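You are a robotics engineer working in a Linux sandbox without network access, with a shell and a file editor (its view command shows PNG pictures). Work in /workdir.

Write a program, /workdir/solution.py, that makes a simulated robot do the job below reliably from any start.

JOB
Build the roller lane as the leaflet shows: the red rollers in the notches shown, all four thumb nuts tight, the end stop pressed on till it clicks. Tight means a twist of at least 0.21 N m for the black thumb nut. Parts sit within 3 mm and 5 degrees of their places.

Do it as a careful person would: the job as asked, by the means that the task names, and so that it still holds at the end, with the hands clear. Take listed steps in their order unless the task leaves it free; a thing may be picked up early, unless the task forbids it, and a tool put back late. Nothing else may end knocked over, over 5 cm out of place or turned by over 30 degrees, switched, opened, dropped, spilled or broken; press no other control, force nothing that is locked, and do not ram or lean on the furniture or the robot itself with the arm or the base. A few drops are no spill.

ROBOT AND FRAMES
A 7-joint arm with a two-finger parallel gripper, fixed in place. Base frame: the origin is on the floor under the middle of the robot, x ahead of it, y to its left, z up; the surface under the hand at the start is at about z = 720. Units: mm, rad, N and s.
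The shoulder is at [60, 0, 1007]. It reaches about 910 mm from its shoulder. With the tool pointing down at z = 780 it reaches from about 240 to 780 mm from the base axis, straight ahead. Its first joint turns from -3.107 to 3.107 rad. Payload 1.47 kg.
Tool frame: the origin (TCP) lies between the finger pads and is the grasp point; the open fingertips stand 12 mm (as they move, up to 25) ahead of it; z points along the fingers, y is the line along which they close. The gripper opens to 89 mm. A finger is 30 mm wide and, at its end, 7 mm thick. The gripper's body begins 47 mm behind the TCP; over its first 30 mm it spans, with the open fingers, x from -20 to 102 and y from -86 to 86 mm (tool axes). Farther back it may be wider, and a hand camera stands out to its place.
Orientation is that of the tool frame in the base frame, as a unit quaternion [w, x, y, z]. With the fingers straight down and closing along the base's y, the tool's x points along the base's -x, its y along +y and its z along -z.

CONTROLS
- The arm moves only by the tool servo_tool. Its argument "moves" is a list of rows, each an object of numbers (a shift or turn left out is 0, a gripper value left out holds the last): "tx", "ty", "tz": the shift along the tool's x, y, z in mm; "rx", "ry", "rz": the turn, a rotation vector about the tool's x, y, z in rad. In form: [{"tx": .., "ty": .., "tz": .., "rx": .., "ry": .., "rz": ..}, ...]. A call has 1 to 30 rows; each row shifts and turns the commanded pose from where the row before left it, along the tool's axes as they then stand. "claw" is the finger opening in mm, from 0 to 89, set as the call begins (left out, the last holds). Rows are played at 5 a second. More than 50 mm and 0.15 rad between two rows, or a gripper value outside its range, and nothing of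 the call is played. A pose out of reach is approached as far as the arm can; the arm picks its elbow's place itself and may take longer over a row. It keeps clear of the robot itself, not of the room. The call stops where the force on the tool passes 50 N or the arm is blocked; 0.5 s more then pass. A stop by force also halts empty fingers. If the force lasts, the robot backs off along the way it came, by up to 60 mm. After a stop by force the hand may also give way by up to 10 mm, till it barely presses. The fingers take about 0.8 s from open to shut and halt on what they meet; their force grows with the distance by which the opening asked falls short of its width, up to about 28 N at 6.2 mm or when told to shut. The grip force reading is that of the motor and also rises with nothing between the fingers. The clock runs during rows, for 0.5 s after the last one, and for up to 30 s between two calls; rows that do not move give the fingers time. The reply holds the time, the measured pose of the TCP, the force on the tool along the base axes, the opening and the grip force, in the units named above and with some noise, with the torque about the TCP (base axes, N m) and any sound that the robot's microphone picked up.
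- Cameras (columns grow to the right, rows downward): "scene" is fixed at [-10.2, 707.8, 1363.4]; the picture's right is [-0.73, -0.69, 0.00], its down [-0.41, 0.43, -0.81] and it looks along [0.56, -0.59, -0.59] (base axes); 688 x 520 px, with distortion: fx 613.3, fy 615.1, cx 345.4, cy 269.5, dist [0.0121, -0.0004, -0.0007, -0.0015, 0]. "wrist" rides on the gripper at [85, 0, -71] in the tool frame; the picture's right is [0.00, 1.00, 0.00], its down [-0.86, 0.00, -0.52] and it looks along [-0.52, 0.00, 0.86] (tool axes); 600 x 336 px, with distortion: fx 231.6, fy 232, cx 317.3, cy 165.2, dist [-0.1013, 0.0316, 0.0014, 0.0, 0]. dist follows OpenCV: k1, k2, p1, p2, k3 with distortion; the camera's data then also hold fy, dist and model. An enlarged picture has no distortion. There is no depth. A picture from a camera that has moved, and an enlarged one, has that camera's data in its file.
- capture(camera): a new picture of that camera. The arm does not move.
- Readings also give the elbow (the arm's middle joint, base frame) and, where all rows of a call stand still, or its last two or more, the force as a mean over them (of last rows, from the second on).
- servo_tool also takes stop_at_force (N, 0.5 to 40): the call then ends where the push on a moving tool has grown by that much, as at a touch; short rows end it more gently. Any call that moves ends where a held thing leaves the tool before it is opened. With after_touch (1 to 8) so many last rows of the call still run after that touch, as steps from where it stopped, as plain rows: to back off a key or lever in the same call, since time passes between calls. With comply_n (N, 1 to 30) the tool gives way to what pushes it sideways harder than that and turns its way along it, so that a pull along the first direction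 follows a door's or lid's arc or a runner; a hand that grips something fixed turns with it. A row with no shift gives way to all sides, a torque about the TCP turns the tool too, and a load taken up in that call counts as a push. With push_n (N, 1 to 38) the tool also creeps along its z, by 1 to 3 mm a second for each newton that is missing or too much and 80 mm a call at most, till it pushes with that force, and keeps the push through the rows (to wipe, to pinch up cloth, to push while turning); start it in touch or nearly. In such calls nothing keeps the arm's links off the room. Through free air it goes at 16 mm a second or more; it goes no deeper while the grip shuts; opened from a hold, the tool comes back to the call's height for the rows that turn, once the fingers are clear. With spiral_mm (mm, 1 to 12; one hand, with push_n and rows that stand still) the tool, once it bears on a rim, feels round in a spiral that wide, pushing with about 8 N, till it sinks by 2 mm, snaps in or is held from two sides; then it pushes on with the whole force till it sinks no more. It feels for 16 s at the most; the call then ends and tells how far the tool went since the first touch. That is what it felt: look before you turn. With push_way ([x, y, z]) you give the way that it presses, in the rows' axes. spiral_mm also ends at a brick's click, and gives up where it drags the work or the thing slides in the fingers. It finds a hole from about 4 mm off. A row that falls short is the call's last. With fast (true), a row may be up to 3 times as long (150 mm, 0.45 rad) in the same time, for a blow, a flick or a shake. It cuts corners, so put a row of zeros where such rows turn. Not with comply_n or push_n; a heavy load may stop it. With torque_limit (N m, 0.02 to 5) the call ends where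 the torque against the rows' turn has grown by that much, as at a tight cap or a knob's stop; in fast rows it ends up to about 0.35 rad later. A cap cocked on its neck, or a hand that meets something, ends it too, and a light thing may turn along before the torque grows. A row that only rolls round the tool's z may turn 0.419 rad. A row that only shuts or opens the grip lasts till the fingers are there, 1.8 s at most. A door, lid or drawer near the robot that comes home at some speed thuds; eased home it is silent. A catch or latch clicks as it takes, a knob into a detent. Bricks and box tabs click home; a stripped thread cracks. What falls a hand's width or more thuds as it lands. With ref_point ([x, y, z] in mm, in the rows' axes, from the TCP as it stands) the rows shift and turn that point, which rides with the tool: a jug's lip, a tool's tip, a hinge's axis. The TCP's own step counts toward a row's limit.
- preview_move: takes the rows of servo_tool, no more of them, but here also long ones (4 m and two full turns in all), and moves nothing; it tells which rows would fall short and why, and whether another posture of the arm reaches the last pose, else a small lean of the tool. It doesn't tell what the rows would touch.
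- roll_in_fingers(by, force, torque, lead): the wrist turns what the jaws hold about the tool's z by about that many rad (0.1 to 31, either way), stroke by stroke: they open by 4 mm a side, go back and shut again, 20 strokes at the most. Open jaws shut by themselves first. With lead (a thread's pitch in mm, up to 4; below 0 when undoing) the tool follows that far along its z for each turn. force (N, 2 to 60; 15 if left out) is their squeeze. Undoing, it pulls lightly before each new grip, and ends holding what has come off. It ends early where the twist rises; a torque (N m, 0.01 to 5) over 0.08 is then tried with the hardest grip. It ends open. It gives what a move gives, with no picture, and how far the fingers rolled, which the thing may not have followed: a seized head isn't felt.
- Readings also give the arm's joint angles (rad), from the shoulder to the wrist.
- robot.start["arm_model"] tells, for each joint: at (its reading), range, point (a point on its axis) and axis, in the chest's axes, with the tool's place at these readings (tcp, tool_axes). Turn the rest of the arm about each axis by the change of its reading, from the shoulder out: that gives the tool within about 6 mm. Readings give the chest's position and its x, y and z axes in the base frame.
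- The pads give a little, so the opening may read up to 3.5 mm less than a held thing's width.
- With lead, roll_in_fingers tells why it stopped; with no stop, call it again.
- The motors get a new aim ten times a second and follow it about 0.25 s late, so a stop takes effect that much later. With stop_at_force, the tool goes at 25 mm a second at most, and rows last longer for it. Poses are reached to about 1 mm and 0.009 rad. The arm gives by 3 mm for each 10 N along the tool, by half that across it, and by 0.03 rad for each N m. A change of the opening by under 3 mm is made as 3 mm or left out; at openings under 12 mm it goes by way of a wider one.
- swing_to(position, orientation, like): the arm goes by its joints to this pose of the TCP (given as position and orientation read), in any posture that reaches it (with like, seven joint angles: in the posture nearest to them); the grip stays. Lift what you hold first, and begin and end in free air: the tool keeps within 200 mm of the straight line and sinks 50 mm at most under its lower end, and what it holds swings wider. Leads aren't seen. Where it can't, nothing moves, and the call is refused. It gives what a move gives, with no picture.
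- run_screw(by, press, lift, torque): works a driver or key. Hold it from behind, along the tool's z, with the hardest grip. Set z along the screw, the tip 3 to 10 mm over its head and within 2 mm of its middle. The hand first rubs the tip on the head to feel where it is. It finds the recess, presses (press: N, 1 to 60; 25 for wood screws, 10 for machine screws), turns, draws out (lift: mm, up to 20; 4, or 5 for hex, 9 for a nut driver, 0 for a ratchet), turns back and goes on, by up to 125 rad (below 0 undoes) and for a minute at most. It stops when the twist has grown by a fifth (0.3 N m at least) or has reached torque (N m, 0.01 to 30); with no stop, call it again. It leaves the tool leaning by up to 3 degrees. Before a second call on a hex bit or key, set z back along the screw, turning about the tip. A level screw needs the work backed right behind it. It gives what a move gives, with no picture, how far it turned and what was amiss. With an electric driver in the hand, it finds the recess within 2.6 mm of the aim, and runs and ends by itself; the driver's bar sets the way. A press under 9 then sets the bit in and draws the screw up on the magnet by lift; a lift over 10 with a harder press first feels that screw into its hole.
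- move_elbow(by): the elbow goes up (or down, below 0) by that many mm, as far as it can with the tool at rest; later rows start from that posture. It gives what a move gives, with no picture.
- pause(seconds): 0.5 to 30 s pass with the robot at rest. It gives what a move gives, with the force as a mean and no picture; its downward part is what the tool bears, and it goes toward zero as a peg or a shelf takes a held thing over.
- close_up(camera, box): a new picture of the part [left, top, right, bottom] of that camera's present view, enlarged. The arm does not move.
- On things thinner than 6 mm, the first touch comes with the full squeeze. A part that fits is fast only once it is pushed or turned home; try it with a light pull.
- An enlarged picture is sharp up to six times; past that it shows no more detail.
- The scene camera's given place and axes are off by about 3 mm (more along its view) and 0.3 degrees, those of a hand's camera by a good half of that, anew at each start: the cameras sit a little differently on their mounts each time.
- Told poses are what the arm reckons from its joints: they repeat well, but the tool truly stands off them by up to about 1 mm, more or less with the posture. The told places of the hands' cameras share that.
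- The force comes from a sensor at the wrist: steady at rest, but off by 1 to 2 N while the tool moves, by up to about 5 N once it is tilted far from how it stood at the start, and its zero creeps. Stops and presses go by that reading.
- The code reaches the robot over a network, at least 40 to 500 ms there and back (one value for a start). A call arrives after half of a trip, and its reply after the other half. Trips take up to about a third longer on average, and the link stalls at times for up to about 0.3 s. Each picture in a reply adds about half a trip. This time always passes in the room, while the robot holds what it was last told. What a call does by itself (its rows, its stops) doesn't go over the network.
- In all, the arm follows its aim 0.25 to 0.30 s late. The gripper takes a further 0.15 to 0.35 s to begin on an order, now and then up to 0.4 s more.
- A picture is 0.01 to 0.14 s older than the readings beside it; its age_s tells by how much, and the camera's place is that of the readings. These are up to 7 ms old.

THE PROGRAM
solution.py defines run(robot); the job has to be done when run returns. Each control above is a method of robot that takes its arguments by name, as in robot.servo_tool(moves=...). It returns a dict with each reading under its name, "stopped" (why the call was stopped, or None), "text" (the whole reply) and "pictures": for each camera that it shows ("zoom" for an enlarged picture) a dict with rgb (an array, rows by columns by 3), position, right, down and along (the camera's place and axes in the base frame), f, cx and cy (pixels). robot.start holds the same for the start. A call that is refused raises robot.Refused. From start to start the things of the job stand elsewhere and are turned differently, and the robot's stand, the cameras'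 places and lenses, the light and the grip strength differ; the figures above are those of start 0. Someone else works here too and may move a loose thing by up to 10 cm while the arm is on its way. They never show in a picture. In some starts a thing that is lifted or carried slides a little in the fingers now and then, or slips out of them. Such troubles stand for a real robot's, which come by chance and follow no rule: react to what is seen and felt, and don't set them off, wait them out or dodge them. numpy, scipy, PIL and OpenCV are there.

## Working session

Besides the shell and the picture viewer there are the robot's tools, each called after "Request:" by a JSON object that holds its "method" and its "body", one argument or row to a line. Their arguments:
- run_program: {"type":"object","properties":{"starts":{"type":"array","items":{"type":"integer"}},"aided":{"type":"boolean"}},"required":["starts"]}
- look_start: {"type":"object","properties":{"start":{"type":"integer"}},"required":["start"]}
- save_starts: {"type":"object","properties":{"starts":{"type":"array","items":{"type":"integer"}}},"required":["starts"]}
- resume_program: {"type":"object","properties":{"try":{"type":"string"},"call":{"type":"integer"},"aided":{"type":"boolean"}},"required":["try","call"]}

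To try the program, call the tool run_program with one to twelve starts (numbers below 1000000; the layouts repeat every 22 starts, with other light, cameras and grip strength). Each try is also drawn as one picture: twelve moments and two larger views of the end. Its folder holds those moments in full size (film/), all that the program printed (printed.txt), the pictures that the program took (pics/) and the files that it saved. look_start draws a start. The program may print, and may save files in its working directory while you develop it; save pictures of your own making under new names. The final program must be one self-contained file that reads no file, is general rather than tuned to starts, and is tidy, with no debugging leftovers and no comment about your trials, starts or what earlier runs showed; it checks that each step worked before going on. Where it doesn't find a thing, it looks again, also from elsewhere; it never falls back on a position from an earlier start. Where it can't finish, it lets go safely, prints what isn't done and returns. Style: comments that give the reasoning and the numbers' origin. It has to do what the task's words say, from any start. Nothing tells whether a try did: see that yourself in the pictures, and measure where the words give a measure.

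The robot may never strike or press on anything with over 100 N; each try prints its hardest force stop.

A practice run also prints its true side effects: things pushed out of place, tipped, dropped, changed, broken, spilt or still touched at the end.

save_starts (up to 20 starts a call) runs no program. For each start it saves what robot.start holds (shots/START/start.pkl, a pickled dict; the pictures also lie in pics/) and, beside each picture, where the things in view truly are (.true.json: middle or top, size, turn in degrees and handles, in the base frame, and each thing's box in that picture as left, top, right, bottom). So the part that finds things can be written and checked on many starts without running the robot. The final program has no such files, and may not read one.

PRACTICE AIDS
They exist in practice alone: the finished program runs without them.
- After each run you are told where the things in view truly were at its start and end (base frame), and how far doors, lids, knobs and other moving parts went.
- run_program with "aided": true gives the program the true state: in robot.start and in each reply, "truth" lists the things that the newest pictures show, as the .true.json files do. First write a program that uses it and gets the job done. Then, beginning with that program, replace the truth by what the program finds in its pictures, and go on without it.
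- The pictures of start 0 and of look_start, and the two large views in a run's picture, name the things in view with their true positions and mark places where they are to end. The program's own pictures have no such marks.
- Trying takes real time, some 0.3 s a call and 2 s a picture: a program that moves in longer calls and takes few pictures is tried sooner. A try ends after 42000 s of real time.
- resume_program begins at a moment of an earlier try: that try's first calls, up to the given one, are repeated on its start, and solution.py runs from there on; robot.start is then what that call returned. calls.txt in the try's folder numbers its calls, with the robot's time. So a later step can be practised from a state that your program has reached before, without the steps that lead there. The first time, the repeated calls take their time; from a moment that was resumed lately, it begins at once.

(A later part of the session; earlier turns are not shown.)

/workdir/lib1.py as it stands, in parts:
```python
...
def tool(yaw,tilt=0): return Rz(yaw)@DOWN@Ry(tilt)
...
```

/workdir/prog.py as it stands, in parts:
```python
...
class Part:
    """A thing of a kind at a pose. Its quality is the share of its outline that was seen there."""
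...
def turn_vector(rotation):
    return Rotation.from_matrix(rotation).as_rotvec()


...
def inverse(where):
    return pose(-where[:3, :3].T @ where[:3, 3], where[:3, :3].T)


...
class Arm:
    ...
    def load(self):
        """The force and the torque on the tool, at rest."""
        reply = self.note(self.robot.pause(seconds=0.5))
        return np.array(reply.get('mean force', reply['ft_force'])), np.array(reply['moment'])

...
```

```bash
cd /workdir && head -c 29000 src/70_build.py
```

```text
# ---------------------------------------------------------------------------------------------
# Building
# ---------------------------------------------------------------------------------------------
SURE = {'rail': 0.75, 'guide': 0.75, 'stop': 0.7, 'white': 0.42, 'red': 0.42, 'nut': 0.55}
# How far a part may be off in the fingers. The flat pads fix its place across them and two of
# its turns. A guide shows nothing by which to tell its place along itself.
IN_HAND = {'rail': (3, 0.7, 2, 0.01, 0.03, 0.002), 'guide': (0.01, 0.7, 2, 0.01, 0.03, 0.002),
           'white': (5, 0.7, 2, 1e-4, 0.08, 0.02), 'red': (5, 0.7, 2, 1e-4, 0.08, 0.02),
           'nut': (0.5, 2, 2, 0.04, 0.04, 1e-4), 'stop': (2, 2, 2, 0.05, 0.05, 0.05)}
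# How far over its seat a part first meets the lane: at the studs' tops, the rails' or the tab's.
ENTRY = {'rail': STUD_TOP, 'guide': STUD_TOP - 28, 'white': 12.0, 'red': 12.0,
         'nut': STUD_TOP - 44 - THREAD, 'stop': 2 * TAB_HALF[2]}
ATTEMPTS = 6
TIGHT = 0.3         # N m: the task's 0.21 with a margin for the error of the wrist's reading


def roller_seat(x):
    return pose((x, 0, AXLE_Z), turn(0, 0, np.pi / 2))


def offset(part, goal):
    """How far a part is from a goal: in mm, and in rad about the axes that tell."""
    miss = inverse(goal) @ part.pose
    axes = {'nut': [2], 'white': [0], 'red': [0]}.get(part.kind, [0, 2])
    return (np.linalg.norm(miss[:3, 3]),
            max(np.arccos(min(1, miss[2, 2] if axis == 2 else abs(miss[0, 0]))) for axis in axes))


class Builder(Workplace):
    """Puts the parts into the lane. Seats are poses in the lane's frame."""

    def __init__(self, robot):
        super().__init__(robot)
        self.origin = None          # where the held part lay
        self.width = 0.0            # and the width by which it is held
        self.at_seat = False        # whether a part may have been left on the present seat
        self.failed = []            # the tool's poses for grips that did not work

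    def inspect(self, part):
        """Takes a close look at a loose part. Gives it with its exact pose, and the views."""
        views = self.close_views(part)
        seen = best_fit(views, ways_to_lie(part), ROUGH[part.kind], (7, 5, 3, 2, 1.5, 1))
        self.loose.remove(part)
        if min(support([view], seen) for view in views) < 0.8 * SURE[part.kind] or not has_colour(views, seen):
            self.refuted.append(part)
            raise Setback('it is not where it was seen')
        if part.kind == 'stop':
            seen = self.right_way_up(seen)
        if part.kind == 'nut' and abs(seen.pose[2, 2]) > np.cos(0.13):
            # So small a tilt is the pictures' error: a nut rests flat, or tipped onto its rim.
            flat = turn_onto(seen.pose[:3, 2], UP * np.sign(seen.pose[2, 2])) @ seen.pose[:3, :3]
            seen = fit(views, seen.at(pose(seen.middle, flat)), (2, 2, 2, 1e-4, 1e-4, 1e-4), (1.5, 1, 1))
        self.loose.append(seen)
        return seen, views

    def right_way_up(self, stop):
        """Sets the end stop's z to point away from its socket, which shows as a dark hollow."""
        if stop.pose[:3, 2] @ (UP - 0.5 * unit(stop.middle * (1, 1, 0))) < 0:
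            stop = stop.at(stop.pose @ turned(np.pi, 0, 0))     # z now points up, or at the robot
        end, axis = stop.pose @ pose((0, 0, HALF['stop'][2])), stop.pose[:3, 2]
        yaw = self.yaw_along(stop.pose[:3, 1])
        view = self.look(end[:3, 3], 200, yaw, slant=-axis * (1, 1, 0), points=stop.corners(5))
        hollow, rim = (np.median(view.colours(carry(end, [(x, y, 0) for x in (-3, 0, 3) for y in ys]))[:, 0])
                       for ys in ((-7, 0, 7), (-22, -18, 18, 22)))
        return stop.at(stop.pose @ turned(np.pi * (abs(np.log(hollow / rim)) > 0.2), 0, 0))

    def pick(self, part, views, goals):
        """Picks a part up by a grip with which it can be set down at one of the goals."""
        arm, failed = self.arm, self.failed
        firm = (0.4, 0.4, 0.4) + (0.001 if abs(part.pose[2, 2]) > 0.999 and part.kind == 'nut' else 0.4,) * 3
        for _ in range(3):
            grip = plan_grip(arm, self.room(), part, goals, failed)
            if not grip:
                raise Setback('the hand has no room to grip it')
            _, tool, opening, self.width = grip
            self.failed = failed + [tool]
            self.travel(backed(tool, APPROACH), opening)
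            view = arm.view(part.corners(10))       # it may have been moved meanwhile
            seen = fit(views + [view], part, np.multiply(ROUGH[part.kind], firm), (2.5, 1.5, 1))
            if support([view], seen) < 0.7 * SURE[part.kind]:
                raise Setback('it is no longer where it was')
            tool = seen.pose @ inverse(part.pose) @ tool
            moved = np.abs(seen.corners() - part.corners()).max()
            self.loose[self.loose.index(part)] = part = seen
            if moved < 2.5:
                break
        arm.move(backed(tool, APPROACH - 5), rest=0)
        left = arm.feel(tool, 5.0, step=4.0)
        if left > 4:
            arm.move(backed(arm.aim, APPROACH - left))
            raise Setback('the fingers met something')
        if arm.reply['stopped']:        # they touch the table: do not scrape along it
            arm.move(raised(arm.aim, 1.0))
        arm.grip(0)
        if abs(arm.opening - self.width + 1) > 3.5:     # the pads give by up to 3.5 mm
            self.let_go(opening)
            raise Setback('the fingers missed it')
        # Closing has squared the part up between the pads.
        hold = inverse(arm.tool) @ part.pose
        closing = (inverse(part.pose) @ tool)[:3, 1]
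        hold = pose(hold[:3, 3] * (1, 0, 1), turn_onto(hold[:3, :3] @ closing, np.array([0, 1.0, 0])) @ hold[:3, :3])
        self.loose.remove(part)
        self.held, self.origin, arm.holding = part.at(hold), part.pose, True
        arm.move(raised(arm.aim, 8), raised(arm.aim, 45), step=12.0)
        self.failed = failed

    def let_go(self, opening):
        self.held = None
        self.arm.grip(opening)
        self.arm.move(backed(self.arm.aim, APPROACH), step=20.0)

    def measure_hold(self):
        """Measures how the part sits in the fingers, where it may have slid. Gives the view."""
        held = self.held.at(self.arm.tool @ self.held.pose)
        view = self.arm.view(held.corners(8))
        held, slack = held.at(view.tool @ self.held.pose), IN_HAND[held.kind]
        seen = fit([view], held, slack, (3, 2, 1.5, 1, 1))
        if seen.quality < 1.2 * SURE[held.kind]:
            slid = [held.at(view.tool @ pose((x, 0, z), turn(0, tilt, 0)) @ self.held.pose)
                    for x in (0, -5, 5)[:1 if held.kind == 'guide' else 3] for z in (0, 4) for tilt in (0, -0.12, 0.12)]
            other = best_fit([view], slid, np.multiply(slack, (1.5, 1, 1.5, 1, 2, 1)), (6, 4, 3, 2, 1.5, 1, 1))
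            seen = other if other.quality > seen.quality + 0.05 else seen
        if seen.quality < 0.7 * SURE[held.kind]:
            raise Setback('it does not sit in the fingers as it should')
        self.held = seen.at(inverse(view.tool) @ seen.pose)
        return view

    def release_for(self, goals):
        release = plan_release(self.arm, self.room(), self.held, self.width, goals, self.arm.aim)
        if not release:
            raise Setback('the hand has no room to set it down')
        return release[1:]

    def set_down(self, goals):
        """Lays the held part on the table at one of the goals, and gives it as it lies."""
        tool, opening = self.release_for(goals)
        self.travel(raised(tool, 40))
        self.arm.feel(raised(tool, -2), 4.0, step=3.0)
        part = self.held.at(self.arm.tool @ self.held.pose)
        self.let_go(opening)
        self.loose.append(part)
        return part

    def fetch(self, kind, seat):
        """Picks up a part of a kind: the one that is easiest to get at."""
        if not any(part.kind == kind for part in self.loose):
            raise Setback('none is to be seen')
        room, goals = self.room(), [self.lane.pose @ seat]

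        def difficulty(part):
            others = room.without(part).points
            crowding = 30 - np.clip(part.gap_to(others[others[:, 2] > TABLE + 8]).min(), 0, 30)
            in_the_way = room.floor(part.middle) > self.lane.middle[2] - 1      # it lies on the lane
            return (crowding / 100 - part.quality - in_the_way
                    + np.linalg.norm(part.middle - goals[0][:3, 3]) / 2000)

        part, views = self.inspect(min((part for part in self.loose if part.kind == kind), key=difficulty))
        if not plan_grip(self.arm, room, part, goals):
            part, views = self.inspect(self.lay_out(part, views, goals))
        self.pick(part, views, goals)

    def free_places(self, part):
        """Poses for a part, lying as it does but turned, on a free spot of the mat."""
        room = self.room().without(part)
        spots = carry(self.mat.pose, [(x, 85, 0) for x in (0, 110, -110, 330, -330)])
        up = np.argmax(np.abs(part.pose[2, :3]))
        level = turn_onto(part.pose[:3, up] * np.sign(part.pose[2, up]), UP) @ part.pose[:3, :3]
        for spot in spots:
            places = [pose(spot + UP * HALF[part.kind][up], turn(0, 0, yaw) @ level)
                      for yaw in np.radians(range(0, 360, 30))]
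            places = [place for place in places if part.at(place).gap_to(room.points).min() > 30]
            if places:
                return places
        return []

    def lay_out(self, part, views, goals):
        """Moves a part that cannot go into the lane as it lies to the free part of the mat."""
        room = self.room().without(part)
        places = [place for place in self.free_places(part) if plan_grip(self.arm, room, part.at(place), goals)]
        if not places:
            raise Setback('it lies so that it cannot be put in')
        self.pick(part, views, places)
        return self.set_down(places)

    def insert(self, seat):
        """Lowers the held part onto its seat and lets go of it."""
        arm, kind = self.arm, self.held.kind
        hover = ENTRY[kind] + 25
        for attempt in range(4):
            if attempt:
                self.measure_lane()
            self.travel(raised(self.release_for([self.lane.pose @ seat])[0], hover))
            self.measure_hold()
            self.check_lane(seat)
            tool, opening = self.release_for([self.lane.pose @ seat])
            self.travel(raised(tool, hover))
            arm.settle(raised(tool, ENTRY[kind] + 4), *((0.35, 0.0015) if kind in BARS else (0.9,) if kind in ROLLERS else (0.4,)))
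            self.at_seat, arm.snapped = True, False
            if self.lower(tool):
                return self.let_go(opening)
            arm.move(raised(tool, hover), step=10.0)
        raise Setback('it does not go in')

    def check_lane(self, seat):
        """Makes sure from where the hand is that the lane still stands where it was measured."""
        view = self.arm.view()
        view.hide(carry(view.tool, self.held.corners(1.0)))
        seen = fit([view], self.lane, slides(2, 0.005), (4, 2.5, 1.5, 1))
        if seen.quality < 0.35 or np.linalg.norm((seen.pose - self.lane.pose) @ seat[:, 3]) > 1.2:
            self.measure_lane()

    def lower(self, tool):
        """Feels the held part down to its seat. False if it is caught on the way."""
        arm, kind = self.arm, self.held.kind
        if kind in BARS:
            # A bar that rests on one stud hardly pushes back, but it pries at the wrist.
            _, before = arm.load()
            if arm.feel(raised(tool, ENTRY[kind] - 5), 4.0, step=1.5) > 2:
                return False
            if np.linalg.norm(arm.load()[1] - before) > 0.15:
                return False
        # A nut stays on its stud, and the end stop on its tab, once it is half way on.
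        enough = {'nut': 5.0, 'stop': 11.0}.get(kind, 2.0)
        arm.feel(raised(tool, -2), 4.0, step=3.0 if kind in BARS else 1.5)
        if arm.tool[2, 3] - tool[2, 3] > enough:
            if kind in ('nut', 'stop'):
                arm.find_hole(6.0)
            else:
                arm.feel(raised(tool, -2), 7.0, step=1.5)
        return arm.tool[2, 3] - tool[2, 3] <= enough

    def seen_on_seat(self, kind, seat, views, play=0.0):
        """The part on a seat, within the task's 3 mm and 5 degrees and up to `play` higher; or None."""
        goal = self.lane.pose @ seat
        slack = (1.5, 1.5, 1.5, 1e-4 if kind in ROLLERS else 0.02, 0.02, 1e-4 if kind == 'nut' else 0.02)
        seen = best_fit(views, [Part(kind, raised(goal, up)) for up in np.arange(0, play + 1, 3)], slack, (3, 2, 1.5, 1))
        distance, angle = offset(seen, raised(goal, np.clip(seen.middle[2] - goal[2, 3], 0, play)))
        if seen.quality > 0.7 * SURE[kind] and distance < 3 and angle < np.radians(5) and has_colour(views, seen):
            return seen
        return None

    def confirm(self, kind, seat):
        """Measures the lane anew, and notes the part as built if it sits on its seat."""
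        if kind not in ROLLERS:     # those are too light a touch to move the plate
            self.lane.built.append(Part(kind, seat))
            try:
                views = self.measure_lane()
            finally:
                self.lane.built.pop()
        if kind not in BARS:
            views = self.close_views(Part(kind, self.lane.pose @ seat))
        seen = self.seen_on_seat(kind, seat, views)
        if not seen:
            raise Setback('it does not sit in its place')
        self.lane.built.append(seen.at(inverse(self.lane.pose) @ seen.pose))

    def tighten(self, seat):
        """Screws down the nut that sits on the stud over a seat."""
        arm, stud = self.arm, carry(self.lane.pose, seat[:3, 3])
        # The fingertips level with the head's lower edge, so that they stay clear of the guide.
        height = THREAD + NUT_HEAD[0] + tip_reach(28)
        tool = pose(stud + UP * height, tool_axes(np.pi + heading(stud)))
        self.travel(raised(tool, 30), 42)
        arm.settle(raised(tool, 16), 0.4)
        if arm.feel(tool, 5.0) > 3:
            raise Setback('the fingers met something')
        tight = False
        for _ in range(8):      # a call rolls about 17 rad, and the thread takes 38
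            # The nut is tight once a fresh grip meets the twist at once, or slips just short of it.
            reply = arm.roll(1.0 if tight else 31.0, TIGHT)
            slip = re.search(r'about ([\d.]+) N m', str(reply['stopped']))
            again, tight = tight, 'torque' in str(reply['stopped']) or bool(slip and float(slip[1]) > 0.8 * TIGHT)
            if tight and again and abs(reply['fingers rolled']) < 0.5:
                return arm.move(raised(arm.aim, APPROACH), step=20.0)
        raise Setback('it does not come tight')

    def press(self, seat):
        """Presses the end stop home with the shut fingers."""
        arm = self.arm
        top = carry(self.lane.pose @ seat, (0, 0, HALF['stop'][2]))
        tool = pose(top + UP * tip_reach(0), tool_axes(self.yaw_along(self.lane.pose[:3, 0])))
        if not arm.snapped:
            self.travel(raised(tool, 35), SHUT)
            arm.move(raised(tool, 14), step=12.0)
            zero = arm.load()[0]
            if arm.feel(raised(tool, -8), 3.0) > 3:
                arm.bear_down(zero, 43.0)       # a push fit takes up to 35 N; the arm stops at 50
            arm.move(raised(arm.aim, APPROACH), step=20.0)
        if not arm.snapped:
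            raise Setback('it does not click')

    def slide(self, roller, shift):
        """Shifts a seated roller along its axis. The fingertips go just past its widest."""
        arm, width = self.arm, 2 * HALF[roller.kind][1]
        tool = pose(roller.middle + UP * (tip_reach(width) - 1),
                    tool_axes(self.yaw_along(roller.pose[:3, 0])))
        self.travel(raised(tool, 40), width + 6)
        arm.settle(raised(tool, 20), 0.6)
        if arm.feel(tool, 4.0) > 3:
            raise Setback('the fingers met something')
        arm.grip(0)
        arm.move(shifted(arm.aim, shift * roller.pose[:3, 0]))
        self.let_go(width + 6)

    def centre_rollers(self):
        """Slides back the rollers that have crept along their axes as the nuts shook the plate."""
        self.measure_lane()
        yaw = self.yaw_along(self.lane.pose[:3, 0])
        for notches in (NOTCHES[:3], NOTCHES[3:7], NOTCHES[7:]):
            seats = [Part('white', self.lane.pose @ roller_seat(x)) for x in notches]
            frame = np.vstack([seat.corners(6) for seat in seats])
            for limit in (1.2, 1.5, 2.0, 2.5):      # the task allows 3 mm
                view = self.look(frame.mean(axis=0), 220, yaw, off=0.25, points=frame)
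                seen = [fit([view], seat, (4, 1, 0.5, 1e-4, 0.003, 0.01), (5, 3, 2, 1, 1))
                        for seat in seats]
                if min(roller.quality for roller in seen) < 0.7 * SURE['white']:
                    raise Setback('a roller is not to be seen in its notch')
                shifts = [(seat.middle - roller.middle) @ seat.pose[:3, 0]
                          for seat, roller in zip(seats, seen)]
                if np.abs(shifts).max() < limit:
                    break
                for roller, shift in zip(seen, shifts):
                    if abs(shift) >= limit:
                        self.slide(roller, shift)
            else:
                raise Setback('a roller stays off centre')

    def install(self, kind, seat):
        loose_seat = raised(seat, THREAD) if kind == 'nut' else seat
        seated = self.at_seat and self.seen_on_seat(kind, seat, self.close_views(Part(kind, self.lane.pose @ seat)),
                                                    play=12.0 * (kind in ('nut', 'stop')))
        if seated:                  # it went in at an earlier attempt
            self.loose = [part for part in self.loose if seated.gap_to(part.middle) > 8]
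        else:
            self.at_seat = False
            self.fetch(kind, loose_seat)
            self.insert(loose_seat)
        if kind == 'nut':
            self.tighten(seat)
        elif kind == 'stop':
            self.press(seat)
        self.confirm(kind, seat)
        self.at_seat = False

    def empty_hand(self):
        """Lays a held part back where it was, and raises the hand."""
        arm = self.arm
        arm.follow(arm.path(arm.aim, raised(arm.aim, max(0.0, SAFE - self.lowest(arm.aim))), 12.0))
        if self.held and arm.holding:
            self.set_down([self.origin] + self.free_places(self.held.at(self.origin)))
        self.held = None
        self.straighten()

    def recover(self):
        """After a setback: empties the hand and looks at everything anew."""
        self.empty_hand()
        self.measure_lane()
        self.survey()

    def prepare(self):
        """Finds the plate and the parts, and reads the leaflet. Gives its steps as (kind, seat)."""
        self.find_lane()
        views = self.overlook()
        reds = self.read_leaflet(views)
        self.calibrate()
        self.mat = fit(views, Part('mat', self.lane.pose @ pose((0, MAT_Y, -PLATE))),
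                       slides(8, 0.02), (8, 5, 3, 2))
        self.survey(views)
        rail, guide, nut = 2 * HALF['rail'][2], 2 * HALF['guide'][2], 2 * HALF['nut'][2]
        sides = (-STUD_Y, STUD_Y)
        notches = reds + [notch for notch in range(len(NOTCHES)) if notch not in reds]
        return ([('rail', pose((0, y, rail / 2))) for y in sides]
                + [('red' if notch in reds else 'white', roller_seat(NOTCHES[notch])) for notch in notches]
                + [('guide', pose((0, y, rail + guide / 2))) for y in sides]
                + [('nut', pose((x, y, rail + guide + nut / 2))) for x, y in STUDS]
                + [('stop', pose((TAB_X, 0, HALF['stop'][2])))])

    def persist(self, name, action, recover=None):
        """Tries an action until it works, and gives its result. Raises GivenUp if it never does."""
        for attempt in range(ATTEMPTS):
            try:
                if attempt and recover:
                    recover()
                return action()
            except (Setback, self.arm.robot.Refused) as setback:
                print('%s: %s' % (name, setback))
        raise GivenUp(name)


def run(robot):
    builder = Builder(robot)
    steps = []
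    try:
        steps = builder.persist('getting ready', builder.prepare)
        while steps:
            kind, seat = steps[0]
            if kind == 'stop':      # it will leave the fingers no room at the first roller
                builder.persist('centring the rollers', builder.centre_rollers, builder.recover)
            builder.persist(NAMES[kind], lambda: builder.install(kind, seat), builder.recover)
            steps.pop(0)
        print('The lane is built.')
    except GivenUp as step:
        print('Gave up at: %s. Not built: %s.'
              % (step, ', '.join(NAMES[kind] for kind, _ in steps) or 'anything'))
    try:
        builder.persist('clearing the hand', builder.empty_hand)
    except GivenUp:
        print('The hand could not be drawn clear.')
```

```bash
cd /workdir && tail -c +29001 src/70_build.py; cat dev_log.py; cat ed.py; cat resume.py; cat build.py
```

```text
# ---- development only ----
import pickle, time, traceback, sys
np.set_printoptions(precision=2, suppress=True, linewidth=220)
LOG, TRACE, T0 = [], [], time.time()
CUR = {'arm': None, 'depth': 0, 'job': None}
def say(*a):
    arm = CUR['arm']
    TRACE.append('%6.1f %5.0f %s%s' % (arm.reply['clock'] if arm else 0, time.time() - T0, ' ' * CUR['depth'], ' '.join(str(x) for x in a)))
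def pp(w):
    return '%s %s' % (w[:3, 3], 1000 * turn_vector(w[:3, :3]).round(4))
_vi = View.__init__
def _view_init(self, picture, camera, tool=None, opening=None):
    _vi(self, picture, camera, tool, opening)
    self.picture, self.opening_, self.index = picture, opening, None
View.__init__ = _view_init
_av = Arm.view
def _arm_view(self, points=None):
    v = _av(self, points)
    if v.index is None:
        v.index = len(LOG)
        pic = dict(v.picture); pic['rgb'] = cv2.imencode('.jpg', pic['rgb'], [cv2.IMWRITE_JPEG_QUALITY, 95, cv2.IMWRITE_JPEG_SAMPLING_FACTOR, cv2.IMWRITE_JPEG_SAMPLING_FACTOR_444])[1]
        f = sys._getframe(1); tags = []
        while f and len(tags) < 3:
            if f.f_code.co_name not in ('view', '_arm_view', '<listcomp>', '<lambda>', '<genexpr>', 'wrapped', 'look'): tags.append(f.f_code.co_name)
            f = f.f_back
        job = CUR['job']
        LOG.append(dict(pic=pic, tool=v.tool, opening=v.opening_, error=self.camera.error.copy(), gains=self.camera.gains, tag='<'.join(tags), clock=self.reply['clock'], fits=[],
                        held=job and job.held and (job.held.kind, job.held.pose)))
    return v
Arm.view = _arm_view
def pack(p):
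    return (p.kind, p.pose.copy(), p.quality, [(b.kind, b.pose) for b in getattr(p, 'built', [])])
def _wrap_fit(name):
    inner = globals()[name]
    def wrapped(views, start, *a, **k):
        r = inner(views, start, *a, **k)
        caller = sys._getframe(1).f_code.co_name
        if caller not in ('<genexpr>', 'refind_lane', 'find_parts', 'read_panel', 'find_plate'):
            s = start if name == 'fit' else start[0]
            d = inverse(s.pose) @ r.pose
            say('fit', caller, r.kind, 'views', [v.index for v in views], 'q %.2f' % r.quality, np.array([support([v], r) for v in views]), 'moved', d[:3, 3], (1000 * turn_vector(d[:3, :3])).round(1))
            for v in views:
                if v.index is not None: LOG[v.index]['fits'].append(pack(r) + (caller, s.pose))
        return r
    globals()[name] = wrapped
_wrap_fit('fit'); _wrap_fit('best_fit')
def _wrap(cls, name, after=None):
    inner = getattr(cls, name)
    def wrapped(self, *a, **k):
        CUR['job'] = self
        if name in ('install', 'recover', 'centre_rollers'):
            self.in_recover = name == 'recover'; STATES[CALLS[0]] = freeze(self)
        say(name, *[x if isinstance(x, str) else '%s %s tilt %.2f q %.2f' % (x.kind, carry(inverse(self.lane.pose), x.middle), np.arccos(np.clip(x.pose[2, 2], -1, 1)), x.quality) if isinstance(x, Part) else x[:3, 3] if isinstance(x, np.ndarray) and x.shape == (4, 4) else '' for x in a], 'call', CALLS[0])
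        CUR['depth'] += 1
        try:
            r = inner(self, *a, **k)
            if after: after(self, r)
            return r
        except Setback as e:
            if not hasattr(e, 'said'): e.said = True; say('!! SETBACK', e)
            raise
        finally: CUR['depth'] -= 1
    setattr(cls, name, wrapped)
def _loose(self, r):
    say('loose', '; '.join('%s %s %.2f' % (p.kind, carry(inverse(self.lane.pose), p.middle).round(), p.quality) for p in self.loose))
def _held(self, r):
    say('held', self.held.pose[:3, 3], 'x', self.held.pose[:3, 0].round(3), 'z', self.held.pose[:3, 2].round(3), 'open', self.arm.opening, 'lean', yaw_and_lean(self.arm.tool)[1], 'joints', np.array(self.arm.reply['joint angles']), 'model roll %.2f' % self.arm.posture(self.arm.tool).roll)
for n, f in (('survey', _loose), ('calibrate', lambda s, r: say('lane', pp(s.lane.pose), 'cam', pp(s.arm.camera.error))), ('measure_lane', None), ('read_leaflet', lambda s, r: say(r))):
    _wrap(Workplace, n, f)
_wrap(Workplace, 'straighten'); _wrap(Workplace, 'refind_lane')
for n, f in (('install', None), ('inspect', None), ('pick', _held), ('measure_hold', _held), ('lower', lambda s, r: say('->', r)), ('tighten', None), ('press', None), ('recover', None), ('set_down', None), ('lay_out', None), ('right_way_up', lambda s, r: say(r.pose[:3, 2])), ('confirm', None), ('centre_rollers', None), ('slide', None)):
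    if hasattr(Builder, n): _wrap(Builder, n, f)
CALLS, JOINTS, STATES = [0], [], {}
def freeze(o):
    if isinstance(o, (Spy,)): return None
    if type(o).__name__ in ('Builder', 'Arm', 'Camera', 'Part', 'Lane'):
        d = dict(o.__dict__)
        if 'lens' in d: d['lens'] = dict(d['lens'], rgb=d['lens']['rgb'].shape)
        if 'reply' in d: d['reply'] = {k: v for k, v in d['reply'].items() if k in ('clock', 'joint angles', 'stopped')}
        return {'__cls': type(o).__name__, 'd': {k: freeze(v) for k, v in d.items()}}
    if isinstance(o, (list, tuple)): return type(o)(freeze(v) for v in o)
    if isinstance(o, dict): return {k: freeze(v) for k, v in o.items()}
    if isinstance(o, np.ndarray): return {'__arr': o.tolist()}
    if isinstance(o, np.generic): return o.item()
    return o
def thaw(o):
    if isinstance(o, dict) and '__cls' in o:
        x = object.__new__(globals()[o['__cls']]); x.__dict__.update({k: thaw(v) for k, v in o['d'].items()})
        if hasattr(x, 'lens'): x.lens['rgb'] = np.zeros(x.lens['rgb'], np.uint8); x.gains = x.gains.astype(np.float32)
        return x
    if isinstance(o, dict) and '__arr' in o: return np.array(o['__arr'])
    if isinstance(o, (list, tuple)): return type(o)(thaw(v) for v in o)
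    if isinstance(o, dict): return {k: thaw(v) for k, v in o.items()}
    return o
class Spy:
    def __init__(self, robot): self._r = robot; self.start = robot.start; self.Refused = robot.Refused
    def __getattr__(self, name):
        def call(**k):
            CALLS[0] += 1
            r = getattr(self._r, name)(**k)
            if 'joint angles' in r and name not in ('capture', 'close_up'):
                JOINTS.append('%d %.1f %s %s %s j %s elbow %s' % (CALLS[0], r['clock'], name, r['position'], r['orientation'], r['joint angles'], r['elbow']))
            for l in r['text'].split('\n'):
                if 'short' in l or 'reach' in l: say('. SHORT', CALLS[0], l[:200], r.get('joint angles'))
            if name in ('roll_in_fingers', 'pause') or r.get('stopped') or 'stop_at_force' in k or 'push_n' in k or r.get('sound') or 'sound' in r['text'] or 'hear' in r['text']:
                extra = {x: r[x] for x in r if x not in KNOWN}
                say('.', name, {x: k[x] for x in k if x != 'moves'}, 'pos', r.get('position'), 'F', r.get('ft_force'), 'M', r.get('moment'), 'op', r.get('opening'), 'stopped:', r.get('stopped'), extra or '')
            return r
        return call
KNOWN = {'clock', 'position', 'orientation', 'ft_force', 'moment', 'opening', 'grasp_force', 'joint angles', 'elbow', 'chest position', 'chest axes', 'stopped', 'text', 'pictures', 'truth'}
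_ai = Arm.__init__
def _arm_init(self, robot):
    _ai(self, robot); CUR['arm'] = self
Arm.__init__ = _arm_init
_as = Arm.settle
def _settle(self, goal, *a, **k):
    c = CALLS[0]; _as(self, goal, *a, **k)
    say('settle calls', CALLS[0] - c, 'miss', self.tool[:3, 3] - goal[:3, 3], (1000 * turn_vector(self.tool[:3, :3] @ goal[:3, :3].T)).round(1))
Arm.settle = _settle
def save_log():
    pickle.dump(LOG, open('views.pkl', 'wb'))
    pickle.dump(STATES, open('states.pkl', 'wb'))
    open('joints.txt', 'w').write('\n'.join(JOINTS) + '\n')
    open('trace.txt', 'w').write('\n'.join(TRACE) + '\n')
_prepare = Builder.prepare
def _prep0(self):
    self.todo = _prepare(self); return self.todo
Builder.prepare = _prep0
_run = run
def run(robot):
    try:
        _run(Spy(robot))
    except Exception:
        say(traceback.format_exc()); print(traceback.format_exc()[-900:])
    finally:
        say('end'); print('calls', CALLS[0], 'real', int(time.time() - T0))
        save_log()
def sub(p,*pairs):
    p='src/'+p+'.py' if '.' not in p else p
    s=open(p).read()
    for a,b in pairs:
        assert s.count(a)==1,(p,a,s.count(a))
        s=s.replace(a,b)
    open(p,'w').write(s)
def between(p,a,b,new):
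    p='src/'+p+'.py' if '.' not in p else p
    s=open(p).read(); assert s.count(a)==1,(a,s.count(a))
    i=s.index(a); j=s.index(b,i+1) if b else len(s)
    open(p,'w').write(s[:i]+new+s[j:])
"""python3 resume.py dir call [extra dev file] : builds solution.py that goes on from a saved state"""
import sys,pickle,subprocess
d,call=sys.argv[1],int(sys.argv[2])
S=pickle.load(open(d+'/states.pkl','rb'))[call]
open('dev_resume.py','w').write('''
STATE = %r
CALLS[0] = %d
def _init(self, robot):
    self.__dict__.update(thaw(STATE).__dict__)
    self.arm.robot = robot; CUR['arm'] = self.arm
    self.arm.__dict__.setdefault('snapped', False)
    self.arm.note(robot.pause(seconds=0.5))
    for k, v in DEFAULTS.items(): self.__dict__.setdefault(k, v)
Builder.__init__ = _init
DEFAULTS = {'failed': []}
Builder.prepare = lambda self: self.todo
if STATE['d'].get('in_recover'):
    def _prep(self):
        self.recover(); return self.todo
    Builder.prepare = _prep
''' % (S,call))
subprocess.run(['python3','build.py','dev_log.py','dev_resume.py']+sys.argv[3:])
import sys,glob
src=''.join(open(f).read() for f in sorted(glob.glob('src/*.py')))
open('prog.py','w').write(src)
extra=''.join(open(f).read() for f in sys.argv[1:])
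open('solution.py','w').write(src+extra)
```

```bash
cd /workdir && python3 build.py && cat hs.py off.py t17.py tr.py crop.py qs.py; ls runs | tail -20; ls runs/020_start8
```

```text
import sys,re,numpy as np,glob
np.set_printoptions(precision=1,suppress=True,linewidth=200)
run=sys.argv[1]
for d in sorted(glob.glob('runs/%s_start*'%run),key=lambda s:int(s.split('start')[1])):
    first=False; R={}
    for l in open(d+'/trace.txt'):
        if re.search(r' pick ',l) and 'fit' not in l: first=True
        m=re.search(r'^\s*([\d.]+).*fit measure_hold (\w+) .* q ([\d.]+) .*moved \[(.*?)\] \[(.*?)\]',l)
        if m and first:
            first=False
            R.setdefault(m[2].replace('red','white'),[]).append([float(m[1]),float(m[3])]+[float(x) for x in (m[4]+' '+m[5]).split()])
    print(d[-7:],end=' ')
    for k in ('rail','guide'):
        print(k[0],' '.join('%.1f/%.1f/%.0f'%(r[2],r[4],r[6]) for r in R.get(k,[])),end=' | ')
    for k in ('white','nut','stop'):
        a=np.array(R.get(k,[]))
        if len(a):
            odd=[r for r in a if np.linalg.norm(r[2:5])>1.8 or np.abs(r[5:]).max()>45]
            print(k[0],len(a),*['[t%.0f q%.2f %s]'%(r[0],r[1],' '.join('%.1f'%x for x in r[2:5])+' '+' '.join('%.0f'%x for x in r[5:])) for r in odd],end=' | ')
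    print()
"""offline helpers"""
import pickle, numpy as np, cv2, importlib, sys
import prog
from prog import *
from mont import mont
np.set_printoptions(precision=2, suppress=True, linewidth=220)
def load(d, camera=None, use_error=False):
    L = pickle.load(open(d + '/views.pkl', 'rb'))
    out = []
    for e in L:
        pic = dict(e['pic']); pic['rgb'] = cv2.imdecode(pic['rgb'], 1)
        if camera is None:
            camera = Camera(pic); camera.gains = e['gains']
        cam = camera
        if use_error:
            cam = Camera.__new__(Camera); cam.lens = camera.lens; cam.gains = e['gains']; cam.error = e['error']
        v = View(pic, cam, e['tool'], e['opening']); v.entry = e; v.rgb = pic['rgb']; out.append(v)
    return out, camera
def draw(v, items=(), scale=1, mask=False, base=None):
    im = np.clip(v.image, 0, 255).astype(np.uint8) if base is None else base
    if mask: im = (im * (0.5 + 0.5 * v.free[..., None])).astype(np.uint8)
    if scale != 1: im = cv2.resize(im, None, fx=scale, fy=scale, interpolation=cv2.INTER_CUBIC)
    for part in items:
        where = part.pose; o = part.outline(carry(inverse(where), v.eye))
        p = carry(where, o[:, :3]); p = p[v.shows(p)]
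        if len(p) == 0: continue
        for x, y in v.project(p)[0]:
            cv2.circle(im, (int(round((x + .5) * scale - .5)), int(round((y + .5) * scale - .5))), 0 if scale < 2 else 1, (255, 0, 255), -1)
    return im
from solution import *
import solution as S
st=pickle.load(open('runs/015_start0/states.pkl','rb')); print(sorted(st))
b=thaw(st[654])
L=inverse(b.lane.pose)@b.leaflet
print(carry(L,box_points(*np.array(LEAFLET))), L[:3,2])
print(b.arm.wrist_back,b.arm.wrist_aside, inverse(b.lane.pose)@b.mat.pose)
for p in b.lane.built: print(p.kind,p.middle)
"""compact trace: python3 tr.py dir [from_clock] [to_clock] [grep]"""
import sys,re
d=sys.argv[1]; a=float(sys.argv[2]) if len(sys.argv)>2 else 0; b=float(sys.argv[3]) if len(sys.argv)>3 else 1e9
g=sys.argv[4] if len(sys.argv)>4 else None
for l in open(d+'/trace.txt'):
    m=re.match(r'\s*([\d.]+)\s+(\d+) (.*)',l)
    if not m: print(l.rstrip()); continue
    t=float(m[1])
    if not a<=t<=b: continue
    s=m[3]
    s=re.sub(r"\"joints allow a turn about the tool's z of\": \[[^\]]*\],? ?",'',s)
    s=re.sub(r"'stopped in row \d+': (\"[^\"]*\"|'[^']*')",'',s)
    s=s.replace("the force on the tool changed by as much as was asked; the commanded pose now lies on the row's line, as far along as the tool got",'touch').replace('stopped: None','').replace('{}','').replace('stopped: stopped in','').replace("servo_tool {'stop_at_force':",'feel{')
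    s=re.sub(r'(?<=\S) +',' ',s).replace('[ ','[').replace(' ]',']')
    if g and not re.search(g,s): continue
    print('%.0f'%t,s[:330])
"""python3 crop.py dir out cols half scale idx[:kind]... : crops around the fitted thing"""
from show import *
def crop(v, part, centre, half, scale, gamma=0.55, dots=True):
    c=v.project(centre[None])[0][0]; 
    im=(255*(np.clip(v.image,0,255)/255)**gamma).astype(np.uint8)
    M=np.array([[scale,0,scale*(half-c[0])],[0,scale,scale*(half-c[1])]],float)
    out=cv2.warpAffine(im,M,(int(2*half*scale),)*2,flags=cv2.INTER_CUBIC)
    if dots:
        o=part.outline(carry(inverse(part.pose),v.eye)); p=carry(part.pose,o[:,:3])
        for x,y in v.project(p)[0]:
            cv2.circle(out,(int(round(M[0,0]*x+M[0,2])),int(round(M[1,1]*y+M[1,2]))),1,(255,0,255),-1)
    return out
if __name__=='__main__':
    d,out,cols,half,scale=sys.argv[1],sys.argv[2],int(sys.argv[3]),float(sys.argv[4]),float(sys.argv[5])
    V,cam=load(d,use_error=True); ims=[]
    for a in sys.argv[6:]:
        v=V[int(a.rstrip('p'))]; part=unpack(v.entry['fits'][-1]); c=part.middle
        if part.kind=='lane':
            S=carry(part.pose,np.c_[rectangle(0,0,STUD_X,STUD_Y),np.full(4,STUD_TOP)]); c=S[np.argmin(np.linalg.norm(S-v.eye,axis=1))]
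        im=crop(v,part,c,half,scale,dots=not a.endswith('p')); cv2.putText(im,a,(3,12),0,0.4,(0,255,0),1); ims.append(im)
    mont(ims,cols,'v/'+out+'.png')
import sys,re,numpy as np,glob,collections
np.set_printoptions(precision=2,suppress=True,linewidth=200)
R=collections.defaultdict(list)
for d in glob.glob('runs/%s_start*'%sys.argv[1]):
    for l in open(d+'/trace.txt'):
        m=re.search(r'fit (\w+) (\w+) views .* q ([\d.]+) \[(.*?)\]',l)
        if m: R[m[1],m[2]].append(min(float(x) for x in m[4].split()))
for k in sorted(R): a=np.sort(R[k]); print(k,len(a),a[:4],np.percentile(a,[10,50]))
013_start1
014_start1
015_start0
016_start0
017_start0
018_start0
019_start0
020_start0
020_start1
020_start10
020_start11
020_start2
020_start3
020_start4
020_start5
020_start6
020_start7
020_start8
020_start9
021_start3
calls.txt
film
film.png
joints.txt
pics
printed.txt
solution.py
states.pkl
trace.txt
views.pkl
```

```bash
cd /workdir && cat > t18.py <<'EOF'
from off import *
import glob
for d in sorted(glob.glob('runs/020_start*'),key=lambda s:int(s.split('start')[1])):
    V,cam=load(d,use_error=True); out=[]; prev=''
    for i,v in enumerate(V):
        e=v.entry
        if e['tag'].startswith('measure_hold') and e['held'] and e['held'][0]=='guide' and prev.startswith('pick'):
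            held=Part('guide',v.tool@e['held'][1])
            a=fit([v],held,(0.01,0.7,2,0.01,0.03,0.002),(3,2,1.5,1,1))
            b=fit([v],held,(0.01,0.7,0.05,0.002,0.001,0.002),(3,2,1.5,1,1))
            def f(p):
                m=inverse(held.pose)@p.pose; r=1000*turn_vector(m[:3,:3])
                return 'q%.2f y%.1f z%.1f t%.0f w%.1f'%(p.quality,m[1,3],m[2,3],r[1],r[2])
            out.append('%d [%s | %s]'%(i,f(a),f(b)))
        prev=e['tag']
    print(d[-7:],*out[:4])
EOF
python3 t18.py
```

```text
_start0 140 [q0.97 y0.4 z2.8 t2 w-0.1 | q0.94 y0.3 z0.0 t-0 w-0.1] 173 [q0.97 y0.4 z2.8 t-16 w-0.9 | q0.91 y0.7 z0.0 t0 w1.0] 232 [q0.97 y0.6 z1.1 t2 w-0.8 | q0.96 y0.6 z0.0 t-0 w-0.7] 291 [q0.99 y0.6 z1.6 t-8 w-0.9 | q0.99 y0.5 z0.0 t-0 w-0.7]
_start1 146 [q0.96 y0.2 z-0.4 t9 w-0.2 | q0.97 y0.2 z-0.0 t0 w-0.3] 159 [q1.00 y0.1 z0.2 t4 w-1.7 | q1.00 y0.1 z0.0 t0 w-1.6]
_start2 154 [q1.00 y0.5 z-0.7 t-1 w-0.1 | q1.00 y0.5 z-0.0 t0 w-0.1] 165 [q0.98 y0.4 z-0.1 t3 w0.0 | q0.99 y0.4 z-0.0 t0 w-0.1]
_start3
_start4 114 [q0.99 y0.1 z-0.1 t-5 w-0.4 | q0.99 y0.1 z0.0 t-0 w-0.6] 125 [q0.99 y0.1 z-0.6 t-5 w-0.4 | q0.99 y0.1 z-0.0 t-0 w-0.7]
_start5
_start6 120 [q0.98 y-0.3 z2.3 t-8 w-0.6 | q0.87 y-0.1 z0.0 t0 w0.0] 162 [q0.99 y-0.3 z2.2 t-12 w-0.8 | q0.90 y-0.1 z0.0 t0 w0.6] 215 [q0.98 y-0.1 z0.7 t-6 w-0.1 | q0.98 y-0.1 z0.0 t-0 w-0.0] 231 [q0.99 y-0.1 z-0.5 t-3 w0.5 | q0.99 y-0.1 z-0.0 t-0 w0.5]
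_start7 115 [q0.99 y-0.2 z1.6 t-7 w-0.2 | q0.95 y-0.2 z0.0 t0 w0.2] 166 [q1.00 y-0.3 z2.2 t2 w-0.2 | q0.99 y-0.2 z0.0 t0 w-0.1] 211 [q1.00 y-0.2 z2.2 t-2 w-0.4 | q0.98 y-0.2 z0.0 t0 w-0.1] 260 [q1.00 y-0.3 z2.9 t3 w0.1 | q0.88 y-0.1 z0.0 t-0 w-0.7]
_start8 113 [q0.98 y0.1 z2.3 t12 w0.3 | q0.96 y0.1 z0.0 t0 w-0.2] 150 [q0.97 y0.2 z1.9 t-3 w-1.0 | q0.96 y0.2 z0.0 t-0 w-0.4] 165 [q0.98 y0.3 z0.1 t-3 w-1.2 | q0.98 y0.3 z0.0 t-0 w-1.3]
_start9 129 [q0.99 y-0.2 z2.9 t12 w0.4 | q0.85 y0.1 z-0.0 t-0 w-1.1] 144 [q0.99 y-0.2 z2.8 t6 w0.5 | q0.77 y0.1 z0.0 t-0 w-0.1] 177 [q0.93 y-0.2 z2.7 t12 w-0.2 | q0.78 y0.1 z-0.0 t-0 w-1.1] 210 [q1.00 y-0.3 z2.6 t18 w-0.5 | q0.85 y0.0 z-0.0 t-0 w-2.0]
start10 115 [q0.94 y-0.1 z3.7 t-2 w-0.5 | q0.86 y0.3 z-0.0 t0 w-0.4] 145 [q0.92 y-0.1 z3.3 t0 w-1.0 | q0.84 y0.2 z0.0 t0 w-0.0] 192 [q0.93 y0.2 z0.3 t15 w1.1 | q0.94 y0.2 z-0.0 t0 w0.6] 205 [q0.98 y0.3 z0.1 t2 w0.2 | q0.98 y0.3 z0.0 t0 w0.2]
start11 121 [q0.97 y-0.3 z-0.1 t5 w0.2 | q0.98 y-0.3 z-0.0 t0 w0.2] 133 [q0.99 y-0.4 z0.3 t5 w-1.2 | q0.99 y-0.4 z0.0 t0 w-1.2]
```

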